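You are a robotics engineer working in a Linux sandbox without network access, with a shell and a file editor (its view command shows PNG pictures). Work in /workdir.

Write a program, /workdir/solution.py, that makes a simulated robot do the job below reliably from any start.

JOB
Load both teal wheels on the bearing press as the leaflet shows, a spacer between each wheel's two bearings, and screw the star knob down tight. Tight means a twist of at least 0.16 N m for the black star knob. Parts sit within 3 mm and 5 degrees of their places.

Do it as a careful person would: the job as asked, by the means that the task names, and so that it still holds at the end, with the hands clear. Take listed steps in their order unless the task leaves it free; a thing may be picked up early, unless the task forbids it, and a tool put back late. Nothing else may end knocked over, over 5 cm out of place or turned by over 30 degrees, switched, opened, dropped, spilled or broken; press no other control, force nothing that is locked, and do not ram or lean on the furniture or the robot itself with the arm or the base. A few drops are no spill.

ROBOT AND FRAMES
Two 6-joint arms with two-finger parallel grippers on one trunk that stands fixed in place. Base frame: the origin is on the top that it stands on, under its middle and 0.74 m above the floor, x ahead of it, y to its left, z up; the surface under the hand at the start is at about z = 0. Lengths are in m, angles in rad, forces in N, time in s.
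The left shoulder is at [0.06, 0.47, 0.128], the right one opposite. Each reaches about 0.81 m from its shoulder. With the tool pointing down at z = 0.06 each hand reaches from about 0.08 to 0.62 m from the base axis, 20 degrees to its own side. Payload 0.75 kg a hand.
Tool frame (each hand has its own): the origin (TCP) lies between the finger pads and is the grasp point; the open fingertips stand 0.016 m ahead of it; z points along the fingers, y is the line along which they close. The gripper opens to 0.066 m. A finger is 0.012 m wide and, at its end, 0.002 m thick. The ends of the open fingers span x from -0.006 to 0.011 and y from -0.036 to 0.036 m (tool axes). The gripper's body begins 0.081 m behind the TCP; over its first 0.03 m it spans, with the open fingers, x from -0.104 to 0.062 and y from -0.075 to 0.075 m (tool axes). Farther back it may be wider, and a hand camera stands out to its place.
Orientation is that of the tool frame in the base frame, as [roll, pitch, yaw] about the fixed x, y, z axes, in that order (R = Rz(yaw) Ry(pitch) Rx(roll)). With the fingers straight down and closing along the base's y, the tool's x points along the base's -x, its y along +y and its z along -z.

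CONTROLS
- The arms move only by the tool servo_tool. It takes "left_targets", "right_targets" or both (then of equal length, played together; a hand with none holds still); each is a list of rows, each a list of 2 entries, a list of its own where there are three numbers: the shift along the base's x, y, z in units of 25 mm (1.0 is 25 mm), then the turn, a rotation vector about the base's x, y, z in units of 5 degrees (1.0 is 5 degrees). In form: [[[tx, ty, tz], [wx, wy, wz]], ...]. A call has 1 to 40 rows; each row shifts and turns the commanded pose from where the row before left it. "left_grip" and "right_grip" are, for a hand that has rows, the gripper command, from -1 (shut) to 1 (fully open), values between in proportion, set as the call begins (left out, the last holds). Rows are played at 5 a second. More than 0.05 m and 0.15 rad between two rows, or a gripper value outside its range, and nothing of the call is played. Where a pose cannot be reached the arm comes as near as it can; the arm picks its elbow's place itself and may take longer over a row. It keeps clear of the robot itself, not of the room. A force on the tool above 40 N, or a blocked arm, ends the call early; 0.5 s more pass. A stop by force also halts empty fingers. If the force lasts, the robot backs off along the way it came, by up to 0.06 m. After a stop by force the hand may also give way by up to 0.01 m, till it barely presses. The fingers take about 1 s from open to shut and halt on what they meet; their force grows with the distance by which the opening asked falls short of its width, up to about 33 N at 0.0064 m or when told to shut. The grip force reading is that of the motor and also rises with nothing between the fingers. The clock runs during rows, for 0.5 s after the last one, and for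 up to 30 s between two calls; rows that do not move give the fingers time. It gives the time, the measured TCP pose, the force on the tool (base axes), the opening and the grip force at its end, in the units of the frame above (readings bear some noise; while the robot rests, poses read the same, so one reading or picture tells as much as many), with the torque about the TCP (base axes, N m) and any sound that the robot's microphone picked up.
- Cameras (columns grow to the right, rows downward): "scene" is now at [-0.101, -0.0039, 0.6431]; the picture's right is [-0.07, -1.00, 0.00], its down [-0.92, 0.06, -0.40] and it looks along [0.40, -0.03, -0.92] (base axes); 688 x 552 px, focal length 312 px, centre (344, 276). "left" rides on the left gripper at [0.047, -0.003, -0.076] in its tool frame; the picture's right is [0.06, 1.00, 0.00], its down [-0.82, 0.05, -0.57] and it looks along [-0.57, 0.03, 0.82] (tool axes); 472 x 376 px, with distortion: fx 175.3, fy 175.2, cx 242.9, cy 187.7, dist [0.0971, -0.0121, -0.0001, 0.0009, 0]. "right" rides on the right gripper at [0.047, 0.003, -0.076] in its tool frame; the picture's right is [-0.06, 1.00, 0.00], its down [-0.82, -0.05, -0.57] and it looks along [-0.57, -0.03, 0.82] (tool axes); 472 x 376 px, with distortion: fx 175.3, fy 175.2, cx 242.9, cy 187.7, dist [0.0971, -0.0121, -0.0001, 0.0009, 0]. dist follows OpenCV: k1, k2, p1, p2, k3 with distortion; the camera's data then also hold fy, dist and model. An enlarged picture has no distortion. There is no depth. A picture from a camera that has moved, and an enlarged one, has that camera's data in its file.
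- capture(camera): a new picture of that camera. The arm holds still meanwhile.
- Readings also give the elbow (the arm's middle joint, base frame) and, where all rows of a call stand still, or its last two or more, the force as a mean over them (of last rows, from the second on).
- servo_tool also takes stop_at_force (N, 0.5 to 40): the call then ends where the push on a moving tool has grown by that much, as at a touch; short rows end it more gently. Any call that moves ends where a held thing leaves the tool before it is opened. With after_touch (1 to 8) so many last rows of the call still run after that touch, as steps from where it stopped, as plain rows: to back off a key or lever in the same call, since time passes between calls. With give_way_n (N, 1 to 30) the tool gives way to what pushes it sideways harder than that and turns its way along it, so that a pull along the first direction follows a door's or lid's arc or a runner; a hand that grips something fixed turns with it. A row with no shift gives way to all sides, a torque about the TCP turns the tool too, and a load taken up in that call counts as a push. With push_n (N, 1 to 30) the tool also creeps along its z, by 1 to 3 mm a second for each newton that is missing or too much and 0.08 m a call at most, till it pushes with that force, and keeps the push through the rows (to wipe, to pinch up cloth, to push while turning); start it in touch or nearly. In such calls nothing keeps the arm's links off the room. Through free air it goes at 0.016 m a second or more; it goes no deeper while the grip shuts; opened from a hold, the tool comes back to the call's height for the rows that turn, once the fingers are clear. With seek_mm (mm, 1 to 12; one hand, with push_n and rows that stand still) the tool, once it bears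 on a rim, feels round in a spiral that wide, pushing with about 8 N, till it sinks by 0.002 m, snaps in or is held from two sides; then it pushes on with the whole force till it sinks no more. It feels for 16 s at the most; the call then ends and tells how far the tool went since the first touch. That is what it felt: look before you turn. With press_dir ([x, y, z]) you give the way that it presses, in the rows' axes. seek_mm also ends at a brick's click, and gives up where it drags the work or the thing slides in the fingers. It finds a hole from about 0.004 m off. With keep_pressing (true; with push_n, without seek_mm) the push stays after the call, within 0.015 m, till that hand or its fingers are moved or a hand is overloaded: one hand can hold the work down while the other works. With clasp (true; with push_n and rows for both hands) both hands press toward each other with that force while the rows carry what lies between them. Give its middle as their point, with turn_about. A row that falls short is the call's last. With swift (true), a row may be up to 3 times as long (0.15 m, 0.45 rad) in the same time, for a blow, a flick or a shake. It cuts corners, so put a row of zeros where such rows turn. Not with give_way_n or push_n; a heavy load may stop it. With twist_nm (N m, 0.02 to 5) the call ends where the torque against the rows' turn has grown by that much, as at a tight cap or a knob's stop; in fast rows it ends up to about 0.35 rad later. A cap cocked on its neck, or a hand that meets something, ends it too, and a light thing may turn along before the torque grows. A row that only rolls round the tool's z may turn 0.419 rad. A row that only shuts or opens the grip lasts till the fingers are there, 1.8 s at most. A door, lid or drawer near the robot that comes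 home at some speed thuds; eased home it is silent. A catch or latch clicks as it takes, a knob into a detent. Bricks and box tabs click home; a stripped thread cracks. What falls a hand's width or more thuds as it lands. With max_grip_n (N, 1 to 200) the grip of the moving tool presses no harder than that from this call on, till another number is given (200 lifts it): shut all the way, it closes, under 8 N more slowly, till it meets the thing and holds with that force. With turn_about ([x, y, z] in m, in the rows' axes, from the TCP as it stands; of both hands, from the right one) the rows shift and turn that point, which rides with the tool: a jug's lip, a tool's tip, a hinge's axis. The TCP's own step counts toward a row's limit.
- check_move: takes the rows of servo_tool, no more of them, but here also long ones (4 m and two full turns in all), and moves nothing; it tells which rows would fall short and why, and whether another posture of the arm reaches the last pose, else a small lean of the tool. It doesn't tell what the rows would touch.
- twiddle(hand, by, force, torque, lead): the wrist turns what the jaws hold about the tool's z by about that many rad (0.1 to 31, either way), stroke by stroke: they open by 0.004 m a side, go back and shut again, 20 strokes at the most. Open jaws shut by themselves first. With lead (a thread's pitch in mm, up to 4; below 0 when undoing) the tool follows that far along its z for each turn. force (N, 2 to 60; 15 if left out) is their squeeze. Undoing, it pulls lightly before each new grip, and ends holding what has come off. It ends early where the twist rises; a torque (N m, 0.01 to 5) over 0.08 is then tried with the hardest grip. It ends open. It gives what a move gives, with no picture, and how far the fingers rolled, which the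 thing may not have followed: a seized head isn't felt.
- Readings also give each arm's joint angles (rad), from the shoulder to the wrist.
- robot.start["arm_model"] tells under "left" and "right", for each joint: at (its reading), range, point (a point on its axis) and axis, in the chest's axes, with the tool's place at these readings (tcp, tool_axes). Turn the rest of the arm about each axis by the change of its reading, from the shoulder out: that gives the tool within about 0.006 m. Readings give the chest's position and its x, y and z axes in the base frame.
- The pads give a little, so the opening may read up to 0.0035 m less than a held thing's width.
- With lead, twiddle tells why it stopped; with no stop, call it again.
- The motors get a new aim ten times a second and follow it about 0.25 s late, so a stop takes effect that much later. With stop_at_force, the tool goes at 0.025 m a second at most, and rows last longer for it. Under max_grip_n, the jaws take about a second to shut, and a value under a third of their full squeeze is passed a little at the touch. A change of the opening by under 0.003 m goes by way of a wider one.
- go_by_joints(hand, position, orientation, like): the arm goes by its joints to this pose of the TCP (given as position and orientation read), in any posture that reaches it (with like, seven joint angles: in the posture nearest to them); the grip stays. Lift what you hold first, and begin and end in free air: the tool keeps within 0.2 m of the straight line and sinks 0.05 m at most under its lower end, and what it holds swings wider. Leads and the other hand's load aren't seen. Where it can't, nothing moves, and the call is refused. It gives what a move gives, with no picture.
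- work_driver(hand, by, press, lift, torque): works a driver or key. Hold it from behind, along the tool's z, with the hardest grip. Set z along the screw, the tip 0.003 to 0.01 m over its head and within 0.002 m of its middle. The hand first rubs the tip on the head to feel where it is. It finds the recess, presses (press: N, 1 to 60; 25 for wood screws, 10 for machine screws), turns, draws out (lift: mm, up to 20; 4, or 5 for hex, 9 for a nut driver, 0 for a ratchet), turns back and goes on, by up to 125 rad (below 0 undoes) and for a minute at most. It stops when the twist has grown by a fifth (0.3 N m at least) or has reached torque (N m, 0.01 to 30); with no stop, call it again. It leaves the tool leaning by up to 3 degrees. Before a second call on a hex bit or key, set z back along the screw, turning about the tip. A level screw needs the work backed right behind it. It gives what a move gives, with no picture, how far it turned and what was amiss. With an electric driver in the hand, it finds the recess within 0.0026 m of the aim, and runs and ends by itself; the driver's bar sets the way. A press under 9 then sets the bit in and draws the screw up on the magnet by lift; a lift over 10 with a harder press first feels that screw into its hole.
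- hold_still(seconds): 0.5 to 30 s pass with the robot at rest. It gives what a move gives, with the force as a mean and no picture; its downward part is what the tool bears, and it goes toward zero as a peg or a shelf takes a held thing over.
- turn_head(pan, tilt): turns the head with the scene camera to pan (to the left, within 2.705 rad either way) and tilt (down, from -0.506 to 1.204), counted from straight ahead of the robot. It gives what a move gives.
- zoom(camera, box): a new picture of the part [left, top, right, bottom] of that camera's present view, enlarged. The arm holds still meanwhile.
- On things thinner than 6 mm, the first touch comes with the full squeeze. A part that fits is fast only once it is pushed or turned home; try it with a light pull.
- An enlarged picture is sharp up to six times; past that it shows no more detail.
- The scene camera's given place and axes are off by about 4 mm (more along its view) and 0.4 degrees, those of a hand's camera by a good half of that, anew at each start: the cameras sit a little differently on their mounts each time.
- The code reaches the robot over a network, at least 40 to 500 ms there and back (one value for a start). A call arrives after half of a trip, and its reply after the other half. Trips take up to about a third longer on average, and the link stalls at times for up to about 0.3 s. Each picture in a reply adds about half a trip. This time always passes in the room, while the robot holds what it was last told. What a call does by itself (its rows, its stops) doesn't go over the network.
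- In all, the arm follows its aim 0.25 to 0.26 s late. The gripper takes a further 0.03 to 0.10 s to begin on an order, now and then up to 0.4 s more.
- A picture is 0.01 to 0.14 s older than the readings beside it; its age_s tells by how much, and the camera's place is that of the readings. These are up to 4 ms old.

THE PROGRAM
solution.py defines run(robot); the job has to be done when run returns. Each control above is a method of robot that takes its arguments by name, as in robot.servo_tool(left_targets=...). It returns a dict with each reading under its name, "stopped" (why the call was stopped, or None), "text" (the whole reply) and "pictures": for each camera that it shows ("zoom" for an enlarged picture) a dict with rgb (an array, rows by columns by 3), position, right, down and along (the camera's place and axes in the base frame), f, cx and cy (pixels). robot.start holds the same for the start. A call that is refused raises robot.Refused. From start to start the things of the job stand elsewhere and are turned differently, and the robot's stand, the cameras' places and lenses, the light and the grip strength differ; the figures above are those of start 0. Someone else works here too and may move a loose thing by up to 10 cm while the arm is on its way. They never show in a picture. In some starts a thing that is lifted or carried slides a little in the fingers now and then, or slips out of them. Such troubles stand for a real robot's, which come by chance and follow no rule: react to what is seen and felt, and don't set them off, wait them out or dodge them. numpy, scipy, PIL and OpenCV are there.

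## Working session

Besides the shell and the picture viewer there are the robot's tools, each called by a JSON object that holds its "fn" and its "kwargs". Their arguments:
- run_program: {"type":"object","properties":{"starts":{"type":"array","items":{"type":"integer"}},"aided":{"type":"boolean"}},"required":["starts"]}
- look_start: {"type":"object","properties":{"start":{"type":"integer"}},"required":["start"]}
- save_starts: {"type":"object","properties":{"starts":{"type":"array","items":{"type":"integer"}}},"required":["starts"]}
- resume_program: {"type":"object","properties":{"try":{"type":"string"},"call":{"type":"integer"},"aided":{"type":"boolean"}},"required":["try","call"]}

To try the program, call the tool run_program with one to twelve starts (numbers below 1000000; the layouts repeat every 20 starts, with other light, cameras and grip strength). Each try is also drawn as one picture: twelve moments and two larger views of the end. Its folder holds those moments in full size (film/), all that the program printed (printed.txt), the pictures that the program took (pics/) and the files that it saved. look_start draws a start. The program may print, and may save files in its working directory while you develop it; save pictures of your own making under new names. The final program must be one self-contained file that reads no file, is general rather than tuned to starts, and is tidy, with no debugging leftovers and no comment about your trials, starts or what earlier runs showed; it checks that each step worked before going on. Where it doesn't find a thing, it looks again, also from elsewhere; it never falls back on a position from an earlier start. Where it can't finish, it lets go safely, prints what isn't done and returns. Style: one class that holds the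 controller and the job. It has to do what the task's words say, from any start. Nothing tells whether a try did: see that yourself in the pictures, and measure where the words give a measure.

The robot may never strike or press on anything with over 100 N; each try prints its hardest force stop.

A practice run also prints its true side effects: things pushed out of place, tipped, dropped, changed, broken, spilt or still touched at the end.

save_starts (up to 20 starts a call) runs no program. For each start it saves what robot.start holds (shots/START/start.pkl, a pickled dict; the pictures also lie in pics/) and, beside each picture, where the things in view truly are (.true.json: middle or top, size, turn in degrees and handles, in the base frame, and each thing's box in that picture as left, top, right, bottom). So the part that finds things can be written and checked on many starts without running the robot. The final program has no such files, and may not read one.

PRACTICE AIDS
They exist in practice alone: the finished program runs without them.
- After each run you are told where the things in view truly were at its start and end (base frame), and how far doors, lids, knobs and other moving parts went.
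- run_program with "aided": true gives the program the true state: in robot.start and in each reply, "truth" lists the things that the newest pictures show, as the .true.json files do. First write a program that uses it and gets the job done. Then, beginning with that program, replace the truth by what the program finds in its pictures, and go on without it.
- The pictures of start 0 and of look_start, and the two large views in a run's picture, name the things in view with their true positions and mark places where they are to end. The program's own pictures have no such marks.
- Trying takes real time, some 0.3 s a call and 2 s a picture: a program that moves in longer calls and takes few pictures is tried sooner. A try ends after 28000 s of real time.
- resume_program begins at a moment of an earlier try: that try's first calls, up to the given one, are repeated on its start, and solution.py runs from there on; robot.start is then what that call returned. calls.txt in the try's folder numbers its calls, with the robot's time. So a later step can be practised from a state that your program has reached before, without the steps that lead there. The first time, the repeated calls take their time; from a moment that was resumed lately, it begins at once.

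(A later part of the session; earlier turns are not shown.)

{"fn": "run_program", "kwargs": {"starts": [201,204,208,209,211]}}

```text
start 201: the program ran to its end; ended at 1243 s after 677 calls; force stops 1, the hardest at 43 N; side effects: none; picture: runs/038_start201/film.png
truly, at the start (base frame, m): bearing press middle [0.237, -0.008, 0.071], turned -79.0 degrees; blue sealed bearing middle [0.206, 0.11, 0.026], turned -90.0 degrees; bearing spacer middle [0.206, 0.23, 0.027], turned -90.0 degrees; teal stunt wheel middle [0.331, 0.19, 0.042], turned -90.0 degrees; blue sealed bearing middle [0.206, 0.17, 0.026], turned -90.0 degrees; red press drift middle [0.135, 0.233, 0.007], turned 144.0 degrees; blue sealed bearing middle [0.206, -0.15, 0.026], turned -90.0 degrees; bearing spacer middle [0.206, -0.27, 0.027], turned -90.0 degrees; teal stunt wheel middle [0.331, -0.23, 0.042], turned -90.0 degrees; blue sealed bearing middle [0.206, -0.21, 0.026], turned -90.0 degrees; red press drift middle [0.13, -0.175, 0.007], turned -73.0 degrees; black star knob middle [0.281, -0.34, 0.026], turned -90.0 degrees; wheel press kit board middle [0.311, -0.02, 0.018], turned -90.0 degrees; wheel press leaflet middle [0.588, -0.046, 0.133], turned -90.0 degrees; threadlock dropper middle [0.326, -0.56, 0.039], turned 90.0 degrees; grease pot middle [0.226, -0.555, 0.023], turned -100.0 degrees
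truly, at the end (base frame, m): bearing press middle [0.238, -0.009, 0.071], turned -83.0 degrees; blue sealed bearing middle [0.238, -0.009, 0.1], turned -130.0 degrees; bearing spacer middle [0.238, -0.009, 0.092], turned -111.0 degrees; teal stunt wheel middle [0.238, -0.009, 0.092], turned -42.0 degrees; blue sealed bearing middle [0.238, -0.009, 0.062], turned -106.0 degrees; red press drift middle [0.238, -0.009, 0.111], turned 114.0 degrees; blue sealed bearing middle [0.238, -0.009, 0.083], turned -91.0 degrees; bearing spacer middle [0.238, -0.009, 0.054], turned -48.0 degrees; teal stunt wheel middle [0.238, -0.009, 0.054], turned -42.0 degrees; blue sealed bearing middle [0.238, -0.009, 0.045], turned -76.0 degrees; red press drift middle [0.238, -0.009, 0.073], turned -64.0 degrees; black star knob middle [0.238, -0.009, 0.127], turned -10.0 degrees; lube dropper middle [0.326, 0.51, 0.039], turned 90.0 degrees; teal stunt peg middle [0.416, 0.51, 0.025], turned 90.0 degrees; paste pot middle [0.226, 0.515, 0.021], turned -100.0 degrees; threadlock dropper middle [0.326, -0.56, 0.039], turned 90.0 degrees
]   end/face 0.76766413 0.2044859
Both wheels are loaded and the knob is tight.
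[677 1243s] END 11

start 204: the program ran to its end; ended at 1172 s after 535 calls; force stops 0; side effects: none; picture: runs/038_start204/film.png
truly, at the start (base frame, m): bearing press middle [0.251, -0.02, 0.071], turned -90.0 degrees; blue sealed bearing middle [0.206, 0.11, 0.026], turned -90.0 degrees; bearing spacer middle [0.206, 0.23, 0.027], turned -90.0 degrees; teal stunt wheel middle [0.331, 0.19, 0.042], turned -90.0 degrees; blue sealed bearing middle [0.206, 0.17, 0.026], turned -90.0 degrees; red press drift middle [0.343, 0.3, 0.019], turned -92.0 degrees; blue sealed bearing middle [0.206, -0.15, 0.026], turned -90.0 degrees; bearing spacer middle [0.206, -0.27, 0.027], turned -90.0 degrees; teal stunt wheel middle [0.331, -0.23, 0.042], turned -90.0 degrees; blue sealed bearing middle [0.206, -0.21, 0.026], turned -90.0 degrees; red press drift middle [0.122, -0.329, 0.007], turned 157.0 degrees; black star knob middle [0.297, -0.348, 0.023], turned -151.0 degrees; wheel press kit board middle [0.311, -0.02, 0.018], turned -90.0 degrees; wheel press leaflet middle [0.576, -0.02, 0.133], turned -90.0 degrees
truly, at the end (base frame, m): bearing press middle [0.251, -0.02, 0.071], turned -90.0 degrees; blue sealed bearing middle [0.251, -0.02, 0.1], turned -86.0 degrees; bearing spacer middle [0.251, -0.021, 0.054], turned -98.0 degrees; teal stunt wheel middle [0.251, -0.021, 0.092], turned -129.0 degrees; blue sealed bearing middle [0.251, -0.021, 0.062], turned -90.0 degrees; red press drift middle [0.251, -0.02, 0.111], turned -131.0 degrees; blue sealed bearing middle [0.251, -0.021, 0.083], turned -88.0 degrees; teal stunt wheel middle [0.251, -0.021, 0.054], turned -48.0 degrees; blue sealed bearing middle [0.251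, -0.021, 0.045], turned -91.0 degrees; red press drift middle [0.251, -0.021, 0.073], turned -96.0 degrees; black star knob middle [0.251, -0.02, 0.127], turned -63.0 degrees; lube dropper middle [0.326, 0.51, 0.039], turned 90.0 degrees; threadlock dropper middle [0.326, -0.56, 0.039], turned 90.0 degrees; teal stunt peg middle [0.416, 0.51, 0.025], turned 90.0 degrees; paste pot middle [0.226, 0.515, 0.021], turned -100.0 degrees; purple stunt peg middle [0.416, -0.56, 0.025], turned 90.0 degrees
   end/face 0.83399326 0.22948243
Both wheels are loaded and the knob is tight.
[535 1172s] END 11

start 208: the program ran to its end; ended at 956 s after 478 calls; force stops 0; side effects: none; picture: runs/038_start208/film.png
truly, at the start (base frame, m): bearing press middle [0.246, 0.012, 0.071], turned -90.0 degrees; blue sealed bearing middle [0.202, 0.143, 0.026], turned -90.0 degrees; teal stunt wheel middle [0.328, 0.222, 0.042], turned -90.0 degrees; blue sealed bearing middle [0.203, 0.203, 0.026], turned -90.0 degrees; red press drift middle [0.222, 0.368, 0.019], turned 151.0 degrees; blue sealed bearing middle [0.2, -0.117, 0.026], turned -90.0 degrees; bearing spacer middle [0.199, -0.237, 0.027], turned -91.0 degrees; teal stunt wheel middle [0.324, -0.198, 0.042], turned -90.0 degrees; blue sealed bearing middle [0.199, -0.177, 0.026], turned -90.0 degrees; red press drift middle [0.183, -0.347, 0.019], turned -153.0 degrees; black star knob middle [0.273, -0.308, 0.026], turned -90.0 degrees; wheel press kit board middle [0.306, 0.012, 0.018], turned -90.0 degrees; wheel press leaflet middle [0.576, 0.03, 0.133], turned -90.0 degrees
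truly, at the end (base frame, m): bearing press middle [0.246, 0.013, 0.071], turned -91.0 degrees; teal stunt wheel middle [0.246, 0.013, 0.054], turned -133.0 degrees; red press drift middle [0.246, 0.013, 0.073], turned -78.0 degrees; teal stunt wheel middle [0.246, 0.012, 0.092], turned -48.0 degrees; red press drift middle [0.246, 0.012, 0.111], turned -51.0 degrees; black star knob middle [0.246, 0.013, 0.127], turned -10.0 degrees; threadlock dropper middle [0.326, -0.51, 0.039], turned 90.0 degrees; lube dropper middle [0.326, 0.56, 0.039], turned 90.0 degrees; purple stunt peg middle [0.416, -0.51, 0.025], turned 90.0 degrees; grease pot middle [0.226, -0.505, 0.023], turned -100.0 degrees; teal stunt peg middle [0.416, 0.56, 0.025], turned 90.0 degrees; paste pot middle [0.226, 0.565, 0.021], turned -100.0 degrees; purple stunt peg middle [0.476, -0.505, 0.025], turned 90.0 degrees; teal stunt peg middle [0.476, 0.57, 0.025], turned 90.0 degrees; cable carton middle [0.616, 0.43, 0.02], turned -88.0 degrees; brake carton middle [0.606, -0.47, 0.02], turned -84.0 degrees
s]   end/face 0.36920187 0.1509091
Both wheels are loaded and the knob is tight.
[478 956s] END 11

start 209: the program ran to its end; ended at 1145 s after 578 calls; force stops 0; side effects: none; picture: runs/038_start209/film.png
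truly, at the start (base frame, m): bearing press middle [0.276, 0.004, 0.071], turned 112.0 degrees; blue sealed bearing middle [0.244, 0.129, 0.026], turned -89.0 degrees; bearing spacer middle [0.242, 0.249, 0.027], turned -89.0 degrees; teal stunt wheel middle [0.367, 0.211, 0.042], turned -89.0 degrees; blue sealed bearing middle [0.243, 0.189, 0.026], turned -89.0 degrees; red press drift middle [0.405, 0.087, 0.019], turned -179.0 degrees; blue sealed bearing middle [0.249, -0.131, 0.026], turned -89.0 degrees; bearing spacer middle [0.251, -0.251, 0.027], turned -89.0 degrees; teal stunt wheel middle [0.375, -0.209, 0.042], turned -89.0 degrees; blue sealed bearing middle [0.25, -0.191, 0.026], turned -89.0 degrees; red press drift middle [0.189, -0.244, 0.015], turned -87.0 degrees; black star knob middle [0.327, -0.32, 0.026], turned -89.0 degrees; wheel press kit board middle [0.351, 0.001, 0.018], turned -89.0 degrees; wheel press leaflet middle [0.626, 0.03, 0.133], turned -90.0 degrees
truly, at the end (base frame, m): bearing press middle [0.276, 0.004, 0.071], turned 113.0 degrees; blue sealed bearing middle [0.276, 0.004, 0.1], turned -90.0 degrees; bearing spacer middle [0.276, 0.005, 0.054], turned -98.0 degrees; teal stunt wheel middle [0.276, 0.004, 0.054], turned -130.0 degrees; blue sealed bearing middle [0.276, 0.005, 0.045], turned 141.0 degrees; red press drift middle [0.276, 0.004, 0.111], turned -126.0 degrees; blue sealed bearing middle [0.276, 0.004, 0.083], turned -83.0 degrees; teal stunt wheel middle [0.276, 0.004, 0.092], turned -52.0 degrees; blue sealed bearing middle [0.276, 0.004, 0.062], turned -74.0 degrees; red press drift middle [0.276, 0.004, 0.073], turned 129.0 degrees; black star knob middle [0.276, 0.004, 0.127], turned -28.0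 degrees; lube dropper middle [0.376, 0.56, 0.039], turned 90.0 degrees; threadlock dropper middle [0.376, -0.51, 0.039], turned 90.0 degrees; paste pot middle [0.276, 0.565, 0.021], turned -100.0 degrees; grease pot middle [0.276, -0.505, 0.023], turned -100.0 degrees; teal stunt peg middle [0.466, 0.56, 0.025], turned 90.0 degrees
   end/face 0.35869443 0.17286138
Both wheels are loaded and the knob is tight.
[578 1145s] END 11

start 211: the program ran to its end; ended at 1246 s after 627 calls; force stops 0; side effects: none; picture: runs/038_start211/film.png
truly, at the start (base frame, m): bearing press middle [0.29, 0.014, 0.071], turned -91.0 degrees; blue sealed bearing middle [0.247, 0.145, 0.026], turned -91.0 degrees; bearing spacer middle [0.248, 0.265, 0.027], turned -91.0 degrees; teal stunt wheel middle [0.373, 0.223, 0.042], turned -91.0 degrees; blue sealed bearing middle [0.247, 0.205, 0.026], turned -91.0 degrees; red press drift middle [0.403, 0.082, 0.019], turned -14.0 degrees; blue sealed bearing middle [0.244, -0.115, 0.026], turned -91.0 degrees; bearing spacer middle [0.242, -0.235, 0.027], turned -91.0 degrees; teal stunt wheel middle [0.368, -0.197, 0.042], turned -91.0 degrees; blue sealed bearing middle [0.243, -0.175, 0.026], turned -91.0 degrees; red press drift middle [0.201, -0.33, 0.019], turned 20.0 degrees; black star knob middle [0.315, -0.325, 0.022], turned 90.0 degrees; wheel press kit board middle [0.35, 0.013, 0.018], turned -91.0 degrees; wheel press leaflet middle [0.637, -0.026, 0.133], turned -90.0 degrees
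truly, at the end (base frame, m): bearing press middle [0.29, 0.015, 0.071], turned -90.0 degrees; blue sealed bearing middle [0.29, 0.015, 0.083], turned -102.0 degrees; bearing spacer middle [0.29, 0.015, 0.054], turned -107.0 degrees; teal stunt wheel middle [0.29, 0.015, 0.054], turned -124.0 degrees; blue sealed bearing middle [0.29, 0.015, 0.045], turned -100.0 degrees; red press drift middle [0.29, 0.015, 0.111], turned 27.0 degrees; blue sealed bearing middle [0.29, 0.015, 0.1], turned -82.0 degrees; teal stunt wheel middle [0.29, 0.015, 0.092], turned -127.0 degrees; blue sealed bearing middle [0.29, 0.015, 0.062], turned -78.0 degrees; red press drift middle [0.29, 0.015, 0.073], turned 95.0 degrees; black star knob middle [0.29, 0.015, 0.127], turned -19.0 degrees; lube dropper middle [0.376, 0.51, 0.039], turned 90.0 degrees; paste pot middle [0.276, 0.515, 0.021], turned -100.0 degrees; threadlock dropper middle [0.376, -0.56, 0.039], turned 90.0 degrees; grease pot middle [0.276, -0.555, 0.023], turned -100.0 degrees; teal stunt peg middle [0.466, 0.51, 0.025], turned 90.0 degrees
   end/face 0.41821632 0.22812589
Both wheels are loaded and the knob is tight.
[627 1246s] END 11
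```

```bash
cd /workdir && ./p.sh 038 'TROUBLE|SET DOWN|FOUND|release at (1[5-9]|[2-9][0-9])|entered [-0-4]\.|end/face'; cat p.sh; ls
```

```text
== runs/038_start201
[202 339s] TROUBLE the fingers didn't get down beside the drift
[220 368s] TROUBLE the drift doesn't show where it should be
[242 402s] SET DOWN [ 210. -270.   26.] lean 26
[445 735s] entered 3.4 aim [-0.25  0.65]
[446 735s] TROUBLE the bearing doesn't show where it should be
[463 762s] TROUBLE the bearing doesn't show where it should be
[473 768s] SET DOWN [210. 240.  19.] lean 27
[526 860s] TROUBLE the fingers didn't get down beside the drift
[602 993s] TROUBLE the hand was stopped as it rose
[614 1010s]   end/face 0.12528063 0.2061822
[676 1237s]   end/face 0.76766413 0.2044859
== runs/038_start204
[431 833s] TROUBLE the looks at the knob don't agree
[483 960s]   end/face 0.12404614 0.19332653
[534 1166s]   end/face 0.83399326 0.22948243
== runs/038_start208
[414 739s]   end/face 0.13170618 0.13683736
[477 950s]   end/face 0.36920187 0.1509091
== runs/038_start209
[40 89s] TROUBLE the bearing didn't come up
[115 220s] TROUBLE the spacer isn't on the rod
[440 831s]   end/face 0.1284497 0.17799492
[577 1139s]   end/face 0.35869443 0.17286138
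== runs/038_start211
[300 520s] entered 3.7 aim [-0.24 -0.5 ]
[318 547s] entered 2.1 aim [-0.55 -0.96]
[354 602s] TROUBLE the wheel didn't come up
[464 764s] FOUND {'kind': 'drift', 'place': array([0.41, 0.09, 0.03]), 'axes': array([[ 1.  , -0.  , -0.  ],
[516 859s] SET DOWN [135. -30.  16.] lean 27
[567 1024s]   end/face 0.10985449 0.19628799
[623 1230s]   end/face 0.41821632 0.22812589
#!/bin/bash
# p.sh run [grep pattern]
for d in runs/$1*; do echo "== $d"; grep -v '^ *$' $d/printed.txt | grep -E "${2:-.}"; done
__pycache__
build.sh
dev
looks.pkl
m.png
m1.png
mk.py
mont.py
p.sh
pics
plot.py
res.py
runs
shots
show.py
solution.py
src
src_033
src_old
start0
t1.py
t10.py
t11.py
t12.py
t13.py
t14.py
t15.py
t16.py
t17.py
t18.py
t19.py
t2.py
t20.py
t21.py
t22.py
t23.py
t24.py
t25.py
t26.py
t27.py
t3.py
t4.py
t5.py
t6.py
t7.py
t8.py
t9.py
t_pnp.py
t_truth.py
```

```bash
cd /workdir && wc -l src/* && cat src/a_head.py src/b_motion.py
```

```text
  189 src/a_head.py
  227 src/b_motion.py
  237 src/c_vision.py
  173 src/d_survey.py
  428 src/e_job.py
  166 src/f_work.py
    4 src/z_run.py
 1424 total
"""Loads two wheels, with their bearings, spacers and drifts, on the bearing press and tightens the knob.

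The hands lean so that their cameras look straight down through the hole of the part they hold.
Each part is centred on the rod's tip by sight, led down the rod and checked where it comes to lie.
"""
import cv2
import numpy as np
from scipy import ndimage
from scipy.spatial.transform import Rotation

MM = 1e-3
DEG = np.pi / 180
UP = np.array([0.0, 0.0, 1.0])
HANDS = ("left", "right")
JOINTS = [0, 1, 3, 4, 5, 6]  # the arm's joints that move

# Colour weights: an edge is where the weighted colour drops on the way out of a shape.
LIGHT = np.array([0.5, 0.5, 0.5])
BLUE = np.array([-1.0, 0.0, 1.0])
RED = np.array([1.0, -1.0, 0.0])
ANY = np.zeros(3)  # a change of colour either way

# The leaflet's order, and how high each part's top lies over the press's collar when it is home.
ORDER = ("bearing", "spacer", "wheel", "bearing", "drift") * 2 + ("knob",)
HOME = np.array([7, 17, 24, 24, 38, 45, 55, 62, 62, 76, 92]) * MM
ROLLERS = ("bearing", "spacer", "drift")  # these may come to lie on their side
ROD = 86.5 * MM  # from the collar to the rod's tip
PITCH = 1.25 * MM
LOBE = 60 * DEG  # from one of the knob's lobes to the next
TIGHT = 0.16  # N m
BOARD = np.array([320, 880, 12]) * MM
COLLAR = BOARD[2] + 30.5 * MM
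FOOT = BOARD[2] + 16 * MM  # the top of the press's foot
PEG = BOARD[2] + 10 * MM  # the shoulder of a peg


def sizes(**millimetres):
    return {kind: size * MM for kind, size in millimetres.items()}


RADIUS = sizes(wheel=54, drift=14.7, bearing=11, spacer=6.25, knob=20, peg=11)
HEIGHT = sizes(wheel=24, drift=14, bearing=7, spacer=10, knob=16)
BORE = sizes(wheel=8, drift=4.4, bearing=4.05, spacer=4.1)
LYING = sizes(wheel=52, drift=22, bearing=29, spacer=32, knob=32, peg=24)  # about how high the tops lie in the kit
WIDTH = sizes(wheel=32, drift=29.4, bearing=22, spacer=12.5, knob=35)  # between the fingers
DEPTH = sizes(wheel=9, drift=9, bearing=6, spacer=8.5, knob=10)  # of the fingertips under the top
GIRTH = 3 * MM  # of the fingertips under the axis of a part on its side

# How a thing's top looks from above: its tone, a radius that has it, radii that lack it and the grain (mm),
# and the least contrast that counts.
PATTERN = {
    "bearing": (lambda rgb: tint(rgb, BLUE), 7.5, (10.2, 4.8), 0.6, 0.35),
    "spacer": (lambda rgb: np.log(rgb.mean(-1) + 0.08), 5.1, (7.6, 2.8), 0.5, 0.2),
    "wheel": (lambda rgb: tint(rgb, -RED), 47, (37, 64), 2.0, 0.3),
    "drift": (lambda rgb: tint(rgb, RED), 9, (24,), 1.5, 0.6),
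    "knob": (lambda rgb: -np.log(np.minimum(rgb.max(-1) + np.ptp(rgb, axis=-1), 0.4) + 0.08), 11, (27,), 1.5, 0.2),
    "steel": (lambda rgb: np.log(rgb.min(-1) + 0.08), 3, (10,), 0.6, 0.15),
    "seal": (lambda rgb: tint(rgb, BLUE), 6.8, (14,), 0.8, 0.2),
    "tyre": (lambda rgb: -np.maximum(tint(rgb, -RED), 0), 12, (44,), 2.0, 0.1),
    "hole": (lambda rgb: -np.log(rgb.mean(-1) + 0.03), 2.5, (7.5,), 0.7, 0.15),
    "collar": (lambda rgb: -np.maximum(tint(rgb, BLUE), -0.1), 8, (13.5, 20), 1.0, 0.06),
    "peg": (lambda rgb: tint(rgb, -BLUE), 7, (14, 20), 1.0, 0.25),
}
CLUES = {"bearing": ("seal", "steel"), "spacer": ("steel",), "wheel": ("tyre",)}  # for a part that leans or lies
SURE = {"bearing": 0.66, "spacer": 0.5, "wheel": 0.55, "drift": 0.55, "knob": 0.5}  # share of its edges that tells a part

FINGERTIP = np.array([2.7, 0.0, 15.3]) * MM  # middle between the fingers' ends, tool axes
LEAN = 27 * DEG  # at this lean the hand's camera stands straight above the fingertips
TRAVEL = 0.19  # with the TCP this high, the hand and what it holds pass over everything
TAKE_UP = np.array([6.5, 32, 15, 5, 5, 5]) * 1e-3  # a little more than each joint's play by friction, rad


def unit(v):
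    return v / np.linalg.norm(v, axis=-1, keepdims=True)


def flat(v):
    return v * [1, 1, 0]


def apart(a, b):
    """The level distance between two places."""
    return np.linalg.norm(flat(a - b))


def turn(vector):
    return cv2.Rodrigues(np.asarray(vector, float))[0]


def turn_of(rot):
    return Rotation.from_matrix(rot).as_rotvec()


def turn_onto(a, b):
    """The least rotation that takes the unit vector a to b."""
    axis = np.cross(a, b)
    return turn(axis * np.arctan2(np.linalg.norm(axis), a @ b) / max(np.linalg.norm(axis), 1e-12))


def angle(a, b):
    return np.arccos(np.clip(a @ b, -1, 1))


def heading(azimuth):
    return np.array([np.cos(azimuth), np.sin(azimuth), 0.0])


def tool_axes(azimuth, lean):
    """Fingers down, the camera's side towards the azimuth, the wrist leaning away from it."""
    x = np.cos(lean) * heading(azimuth) + np.sin(lean) * UP
    z = np.sin(lean) * heading(azimuth) - np.cos(lean) * UP
    return np.stack([x, np.cross(z, x), z], axis=1)


def on_side(axes):
    return abs(axes[2, 2]) < 0.5


def stood_up(axes):
    return turn_onto(axes[:, 2], UP) @ axes


def covers(thing, place, margin):
    return apart(place, thing["place"]) < RADIUS[thing["kind"]] + margin


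def tint(rgb, colour):
    return rgb @ colour / (rgb.mean(-1) + 0.15)


def crossing(rays):
    """The point nearest to all the rays, each given as (eye, a point on it)."""
    across = [np.eye(3) - np.outer(unit(point - eye), unit(point - eye)) for eye, point in rays]
    return np.linalg.solve(sum(across), sum(m @ eye for m, (eye, _) in zip(across, rays)))


def at_height(eye, point, z):
    return eye + (point - eye) * (z - eye[2]) / (point[2] - eye[2])


def plane(around, ticks_x, ticks_y):
    return around + np.stack(np.meshgrid(ticks_x, ticks_y, [0.0], indexing="ij"), axis=-1)[:, :, 0]


def project(view, points):
    seen = (points - view["eye"]) @ view["axes"]
    xy = seen[..., :2] / np.maximum(seen[..., 2:], 1e-3)
    r2 = np.minimum((xy ** 2).sum(-1, keepdims=True), 4)
    return view["centre"] + view["f"] * xy * (1 + r2 * (view["dist"][0] + r2 * view["dist"][1]))


def sample(image, pixels):
    u, v = np.moveaxis(pixels.astype(np.float32), -1, 0)
    return cv2.remap(image, u, v, cv2.INTER_LINEAR, borderMode=cv2.BORDER_REPLICATE)


def in_picture(view, pixels):
    return ((pixels > 2) & (pixels < np.array(view["image"].shape[1::-1]) - 3)).all(-1)


def arc(radius, z, colour, count=48, start=0.0, sweep=2 * np.pi):
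    """Edge points (place, direction, colour) round a part's axis; lengths in mm."""
    a = start + (np.arange(count) + 0.5) * sweep / count
    out = np.stack([np.cos(a), np.sin(a), 0 * a], axis=1)
    return np.hstack([(radius * out + z * UP) * MM, np.cross(UP, out), np.tile(colour, (count, 1))])


def line(a, b, colour, count):
    """Edge points from a to b (mm), the shape lying to the left."""
    a, b = np.asarray(a, float), np.asarray(b, float)
    places = a + np.linspace(0.12, 0.88, count)[:, None] * (b - a)
    return np.hstack([places * MM, np.tile(unit(b - a), (count, 1)), np.tile(colour, (count, 1))])


def prism(place, top, radius=0.0, half=(0, 0), yaw=0.0):
    """An upright obstacle: a box with these half sides, widened by a radius."""
    return [place[0], place[1], top, radius, half[0], half[1], yaw]


def gripper_points(gap):
    """Points on the gripper in its own axes, each with the room it should be given."""
    points = [[2.7 + side * (6 + 0.33 * s), sign * (gap / 2 / MM + 2 + 0.42 * s), 16 - s, 3]
              for s in (0, 4, 8, 14, 22, 32, 44) for side in (-1, 0, 1) for sign in (-1, 1)]
    points += [[x, y, -70, 14] for x in np.linspace(-45, 62, 5) for y in np.linspace(-82, 82, 8)]
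    points += [[x, y, z, 14] for x in np.linspace(-135, -60, 4) for y in (-25, 0, 25) for z in (-95, -130, -165)]
    points += [[0, 0, z, 55] for z in (-140, -180, -220)]
    return np.array(points) * MM


class WheelPress:
    """Controller and job. A pose is (position, axes); a part's pose is that of the middle of its top."""

    def __init__(self, robot):
        self.robot = robot
        self.state = robot.start
        self.scene = robot.start["pictures"]["scene"]
        self.gain = {camera: np.ones(3, np.float32) for camera in ("scene", *HANDS)}  # makes the board a middling grey
        self.level = {hand: np.eye(3) for hand in HANDS}  # turns the tool's axes as read into the true ones
        self.kit_level = dict(self.level)  # the level that holds over the kit
        self.rod = {}  # for each hand: the rod's tip as it sees it, the level there, and how far off to aim
        self.things = []  # what lies about: kind, place and axes
        self.phantoms = []  # places where the scene camera showed a part, but a closer look didn't
        self.press, self.board = None, None
        self.loaded = 0  # how many parts are on the rod
        self.hand, self.hold = None, None  # the hand that took the next part, and that part's pose in its axes
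        self.left_at = None  # where that part was dropped or set down
        self.tried = []  # hand, place and azimuth of the grasps tried for it
        self.troubles = 0  # how often this step has failed
        self.aim = {}  # the joint angles at which the present command lets each arm come to rest
        self.arm, self.mount = {}, {}
        for hand in HANDS:
            model = robot.start["arm_model"][hand]
            chest = np.array(robot.start["chest position"])
            self.arm[hand] = {
                "at": np.array(model["at"])[JOINTS],
                "range": np.array(model["range"])[JOINTS],
                "point": np.array(model["point"])[JOINTS] + chest,
                "axis": unit(np.array(model["axis"])[JOINTS]),
                "tcp": np.array(model["tcp"]) + chest,
                "axes": turn(turn_of(np.array(model["tool_axes"]).T)),
            }
            place, axes = self.reading(hand)
            eye, eye_axes = self.camera_pose(robot.start["pictures"][hand])
            self.mount[hand] = {"told": axes.T @ (eye - place), "eye": axes.T @ (eye - place), "axes": axes.T @ eye_axes}
            self.aim[hand] = self.joints(hand)

    # ---------------------------------------------------------------- kinematics

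    def call(self, name, **arguments):
        reply = getattr(self.robot, name)(**arguments)
        if "left_position" in reply:
            self.state = reply
        return reply

    def reading(self, hand):
        return (np.array(self.state[hand + "_position"]),
                Rotation.from_euler("xyz", self.state[hand + "_orientation"]).as_matrix())

    def pose(self, hand):
        place, axes = self.reading(hand)
        return place, self.level[hand] @ axes

    def gap(self, hand):
        return self.state[hand + "_finger_gap"]

    def shoulder(self, hand):
        return self.arm[hand]["point"][1]

    def sense(self, hand):
        """The arms are mirror images: 1 if the last joint rolls a hanging tool clockwise, else -1."""
        return np.sign(self.arm[hand]["axis"][0, 2])

    def forward(self, hand, joints):
        """The tool's pose as it would be read at these joint angles, and the arm's Jacobian."""
        arm = self.arm[hand]
        rot, move, axes, points = np.eye(3), np.zeros(3), [], []
        for axis, point, change in zip(arm["axis"], arm["point"], joints - arm["at"]):
            axes.append(rot @ axis)
            points.append(rot @ point + move)
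            step = turn(axis * change)
            move, rot = move + rot @ (point - step @ point), rot @ step
        place = rot @ arm["tcp"] + move
        return place, rot @ arm["axes"], np.hstack([np.cross(axes, place - np.array(points)), axes]).T

    def inverse(self, hand, place, axes, joints):
        """Joint angles near the given ones for a pose as read, and how far they miss it."""
        joints = np.array(joints, float)
        for _ in range(30):
            here, here_axes, jacobian = self.forward(hand, joints)
            miss = np.r_[place - here, turn_of(axes @ here_axes.T)]
            if np.abs(miss).max() < 1e-6:
                break
            step = np.linalg.solve(jacobian.T @ jacobian + 1e-6 * np.eye(6), jacobian.T @ miss)
            joints += step * min(1, 0.5 / np.abs(step).max())
        return joints, np.abs(miss).max()

    def joints(self, hand):
        return self.inverse(hand, *self.reading(hand), np.array(self.state[hand + "_joint angles"])[JOINTS])[0]

    def posture(self, hand, place, axes, near=None):
        """Joint angles for a true pose, with the wrist unflipped; None where the arm can't take it."""
        axes = self.level[hand].T @ axes
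        arm = self.arm[hand]
        if near is None:
            out = flat(place - 0.2 * axes[:, 2] - self.shoulder(hand))
            swing = np.arctan2(out[1], out[0])
            roll = np.angle(np.exp(1j * (np.arctan2(-axes[1, 0], -axes[0, 0]) - swing)))
            near = np.array([swing, 0.3, 1.2, 0, 1.6, -roll])
            near[[0, 5]] *= self.sense(hand)
        joints, miss = self.inverse(hand, place, axes, near)
        inside = (joints > arm["range"][:, 0] + 0.06) & (joints < arm["range"][:, 1] - 0.06)
        return joints if miss < 1e-4 and inside.all() else None

    # ---------------------------------------------------------------- motion

    def aimed_pose(self, hand):
        place, axes, _ = self.forward(hand, self.aim[hand])
        return place, self.level[hand] @ axes

    def rows(self, hand, path, heights=()):
        """The rows for a list of joint angles; heights replace those of the path's first poses."""
        place, axes, _ = self.forward(hand, self.aim[hand])
        rows = []
        for index, joints in enumerate(path):
            new_place, new_axes, _ = self.forward(hand, joints)
            if index < len(heights):
                new_place[2] = heights[index]
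            rows.append([((new_place - place) / 0.025).tolist(), (turn_of(new_axes @ axes.T) / (5 * DEG)).tolist()])
            place, axes = new_place, new_axes
        return rows

    def play(self, hand, path, heights=(), gap=None, **options):
        """Leads the arm along a path; returns whether it ran to the end."""
        rows = self.rows(hand, path, heights)
        if gap is not None:
            options[hand + "_grip"] = float(np.clip(gap / 0.033 - 1, -1, 1))
        for first in range(0, len(rows), 40):
            reply = self.call("servo_tool", **{hand + "_targets": rows[first:first + 40]}, **options)
            if reply["stopped"] or "out of reach" in reply["text"]:
                self.aim[hand] = self.joints(hand)
                return not reply["stopped"]
        self.aim[hand] = path[-1]
        return True

    def sweep(self, hand, start, end):
        """An eased path between two postures, and heights that change evenly along it."""
        poses = [self.forward(hand, joints) for joints in np.linspace(start, end, 9)]
        rows = 8 * max(max(np.linalg.norm(b[0] - a[0]) / 0.035, np.linalg.norm(turn_of(b[1] @ a[1].T)) / 0.12)
                       for a, b in zip(poses, poses[1:]))
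        pace = np.r_[0.5, np.ones(int(rows + 0.5)), 0.5]
        share = np.cumsum(pace) / pace.sum()
        return [start + s * (end - start) for s in share], poses[0][0][2] + share * (poses[-1][0][2] - poses[0][0][2])

    def reach_for(self, hand, place, axes):
        here, here_axes = self.aimed_pose(hand)
        nearby = np.linalg.norm(place - here) < 0.12 and np.linalg.norm(turn_of(axes @ here_axes.T)) < 0.3
        joints = self.posture(hand, place, axes, self.aim[hand] if nearby else None)
        if joints is None:
            raise RuntimeError("a pose is out of the arm's reach")
        return joints

    def move(self, hand, place, axes=None, within=None, gap=None):
        """Goes to a pose through free air, and again till the TCP reads within a distance of it sideways.
        Every joint ends the move turning as in a descent, so that friction always acts alike."""
        axes = self.aimed_pose(hand)[1] if axes is None else axes
        joints = self.reach_for(hand, place, axes)
        descent = np.linalg.solve(self.forward(hand, joints)[2], [0, 0, -1, 0, 0, 0])
        back = TAKE_UP * np.where(descent > -0.2, 1, -1)
        for _ in range(4):
            far = np.abs(joints - self.aim[hand]).max() > 0.15
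            path, heights = self.sweep(hand, self.aim[hand], joints - back)
            if within:
                path += [joints - share * back for share in (1, 0.5, 0.15, 0, 0)]
            if not self.play(hand, path, heights, gap):
                raise RuntimeError("the arm was stopped on its way")
            if not within:
                return
            miss = self.pose(hand)[0] - place
            self.aim[hand] = joints + (self.joints(hand) - joints) * (1 if far or np.linalg.norm(miss) > 3 * MM else 0.6)
            if np.linalg.norm(flat(miss)) < within and abs(miss[2]) < within + 1.5 * MM:
                return

    def follow(self, hand, places, axes, **options):
        """Leads the TCP through places, one a row. Returns whether it ran through."""
        path = [self.aim[hand]]
        for place in places:
            path.append(self.posture(hand, place, axes, path[-1]))
            if path[-1] is None:
                raise RuntimeError("a pose is out of the arm's reach")
        return self.play(hand, path[1:] + path[-1:], **options)

    def glide(self, hand, way, speed, touch=None):
        """A straight move; with touch, it ends where the force grows by that much. Returns whether it ran through."""
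        place, axes = self.aimed_pose(hand)
        places = np.linspace(place, place + way, int(np.linalg.norm(way) / (0.2 * speed)) + 2)[1:]
        return self.follow(hand, places, axes, **({"stop_at_force": touch} if touch else {}))

    def grip(self, hand, gap):
        self.play(hand, [self.aim[hand]] * 5, gap=gap)

    def rise(self, hand):
        climb = TRAVEL - self.pose(hand)[0][2]
        if climb > 0.03 and not self.glide(hand, UP * (climb + 0.01), 0.1):
            raise RuntimeError("the hand was stopped as it rose")

    def detour(self, hand, joints):
        """The postures to pass on the way to another, so that wide turns are made clear of pole and leaflet."""
        rolls = self.aim[hand][5], joints[5]
        if np.ptp(rolls) < 1.2:
            return []
        middle = np.array([0.25, 0.5 * self.shoulder(hand)[1], TRAVEL + 0.04])
        return [np.r_[self.reach_for(hand, middle, tool_axes(np.pi, 0))[:5], roll] for roll in rolls]

    def travel(self, hand, place, axes, within=None, gap=None):
        """Goes to a pose by way of the free air over the bench."""
        self.rise(hand)
        above = np.r_[place[:2], max(place[2], TRAVEL)]
        for joints in self.detour(hand, self.reach_for(hand, above, axes)):
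            if not self.play(hand, *self.sweep(hand, self.aim[hand], joints)):
                raise RuntimeError("the arm was stopped on its way")
        self.move(hand, above, axes, gap=gap)
        if within:
            self.move(hand, place, axes, within)

    def allowed(self, hand, postures):
        """Whether the arm keeps clear of the robot itself as it travels to the first posture and on to the others."""
        stops = [self.aim[hand], *self.detour(hand, postures[0]), *postures]
        path = [joints for a, b in zip(stops, stops[1:]) for joints in np.linspace(a, b, 7)[1:]]
        return "every row is in reach" in self.call("check_move", **{hand + "_targets": self.rows(hand, path)})["text"]

    def park(self, hand):
        side = np.sign(self.shoulder(hand)[1])
        place = np.array([0.33, 0.44 * side, 0.24])
        if np.linalg.norm(self.pose(hand)[0] - place) > 0.04:
            self.travel(hand, place, tool_axes(0.6 * side, LEAN))
```

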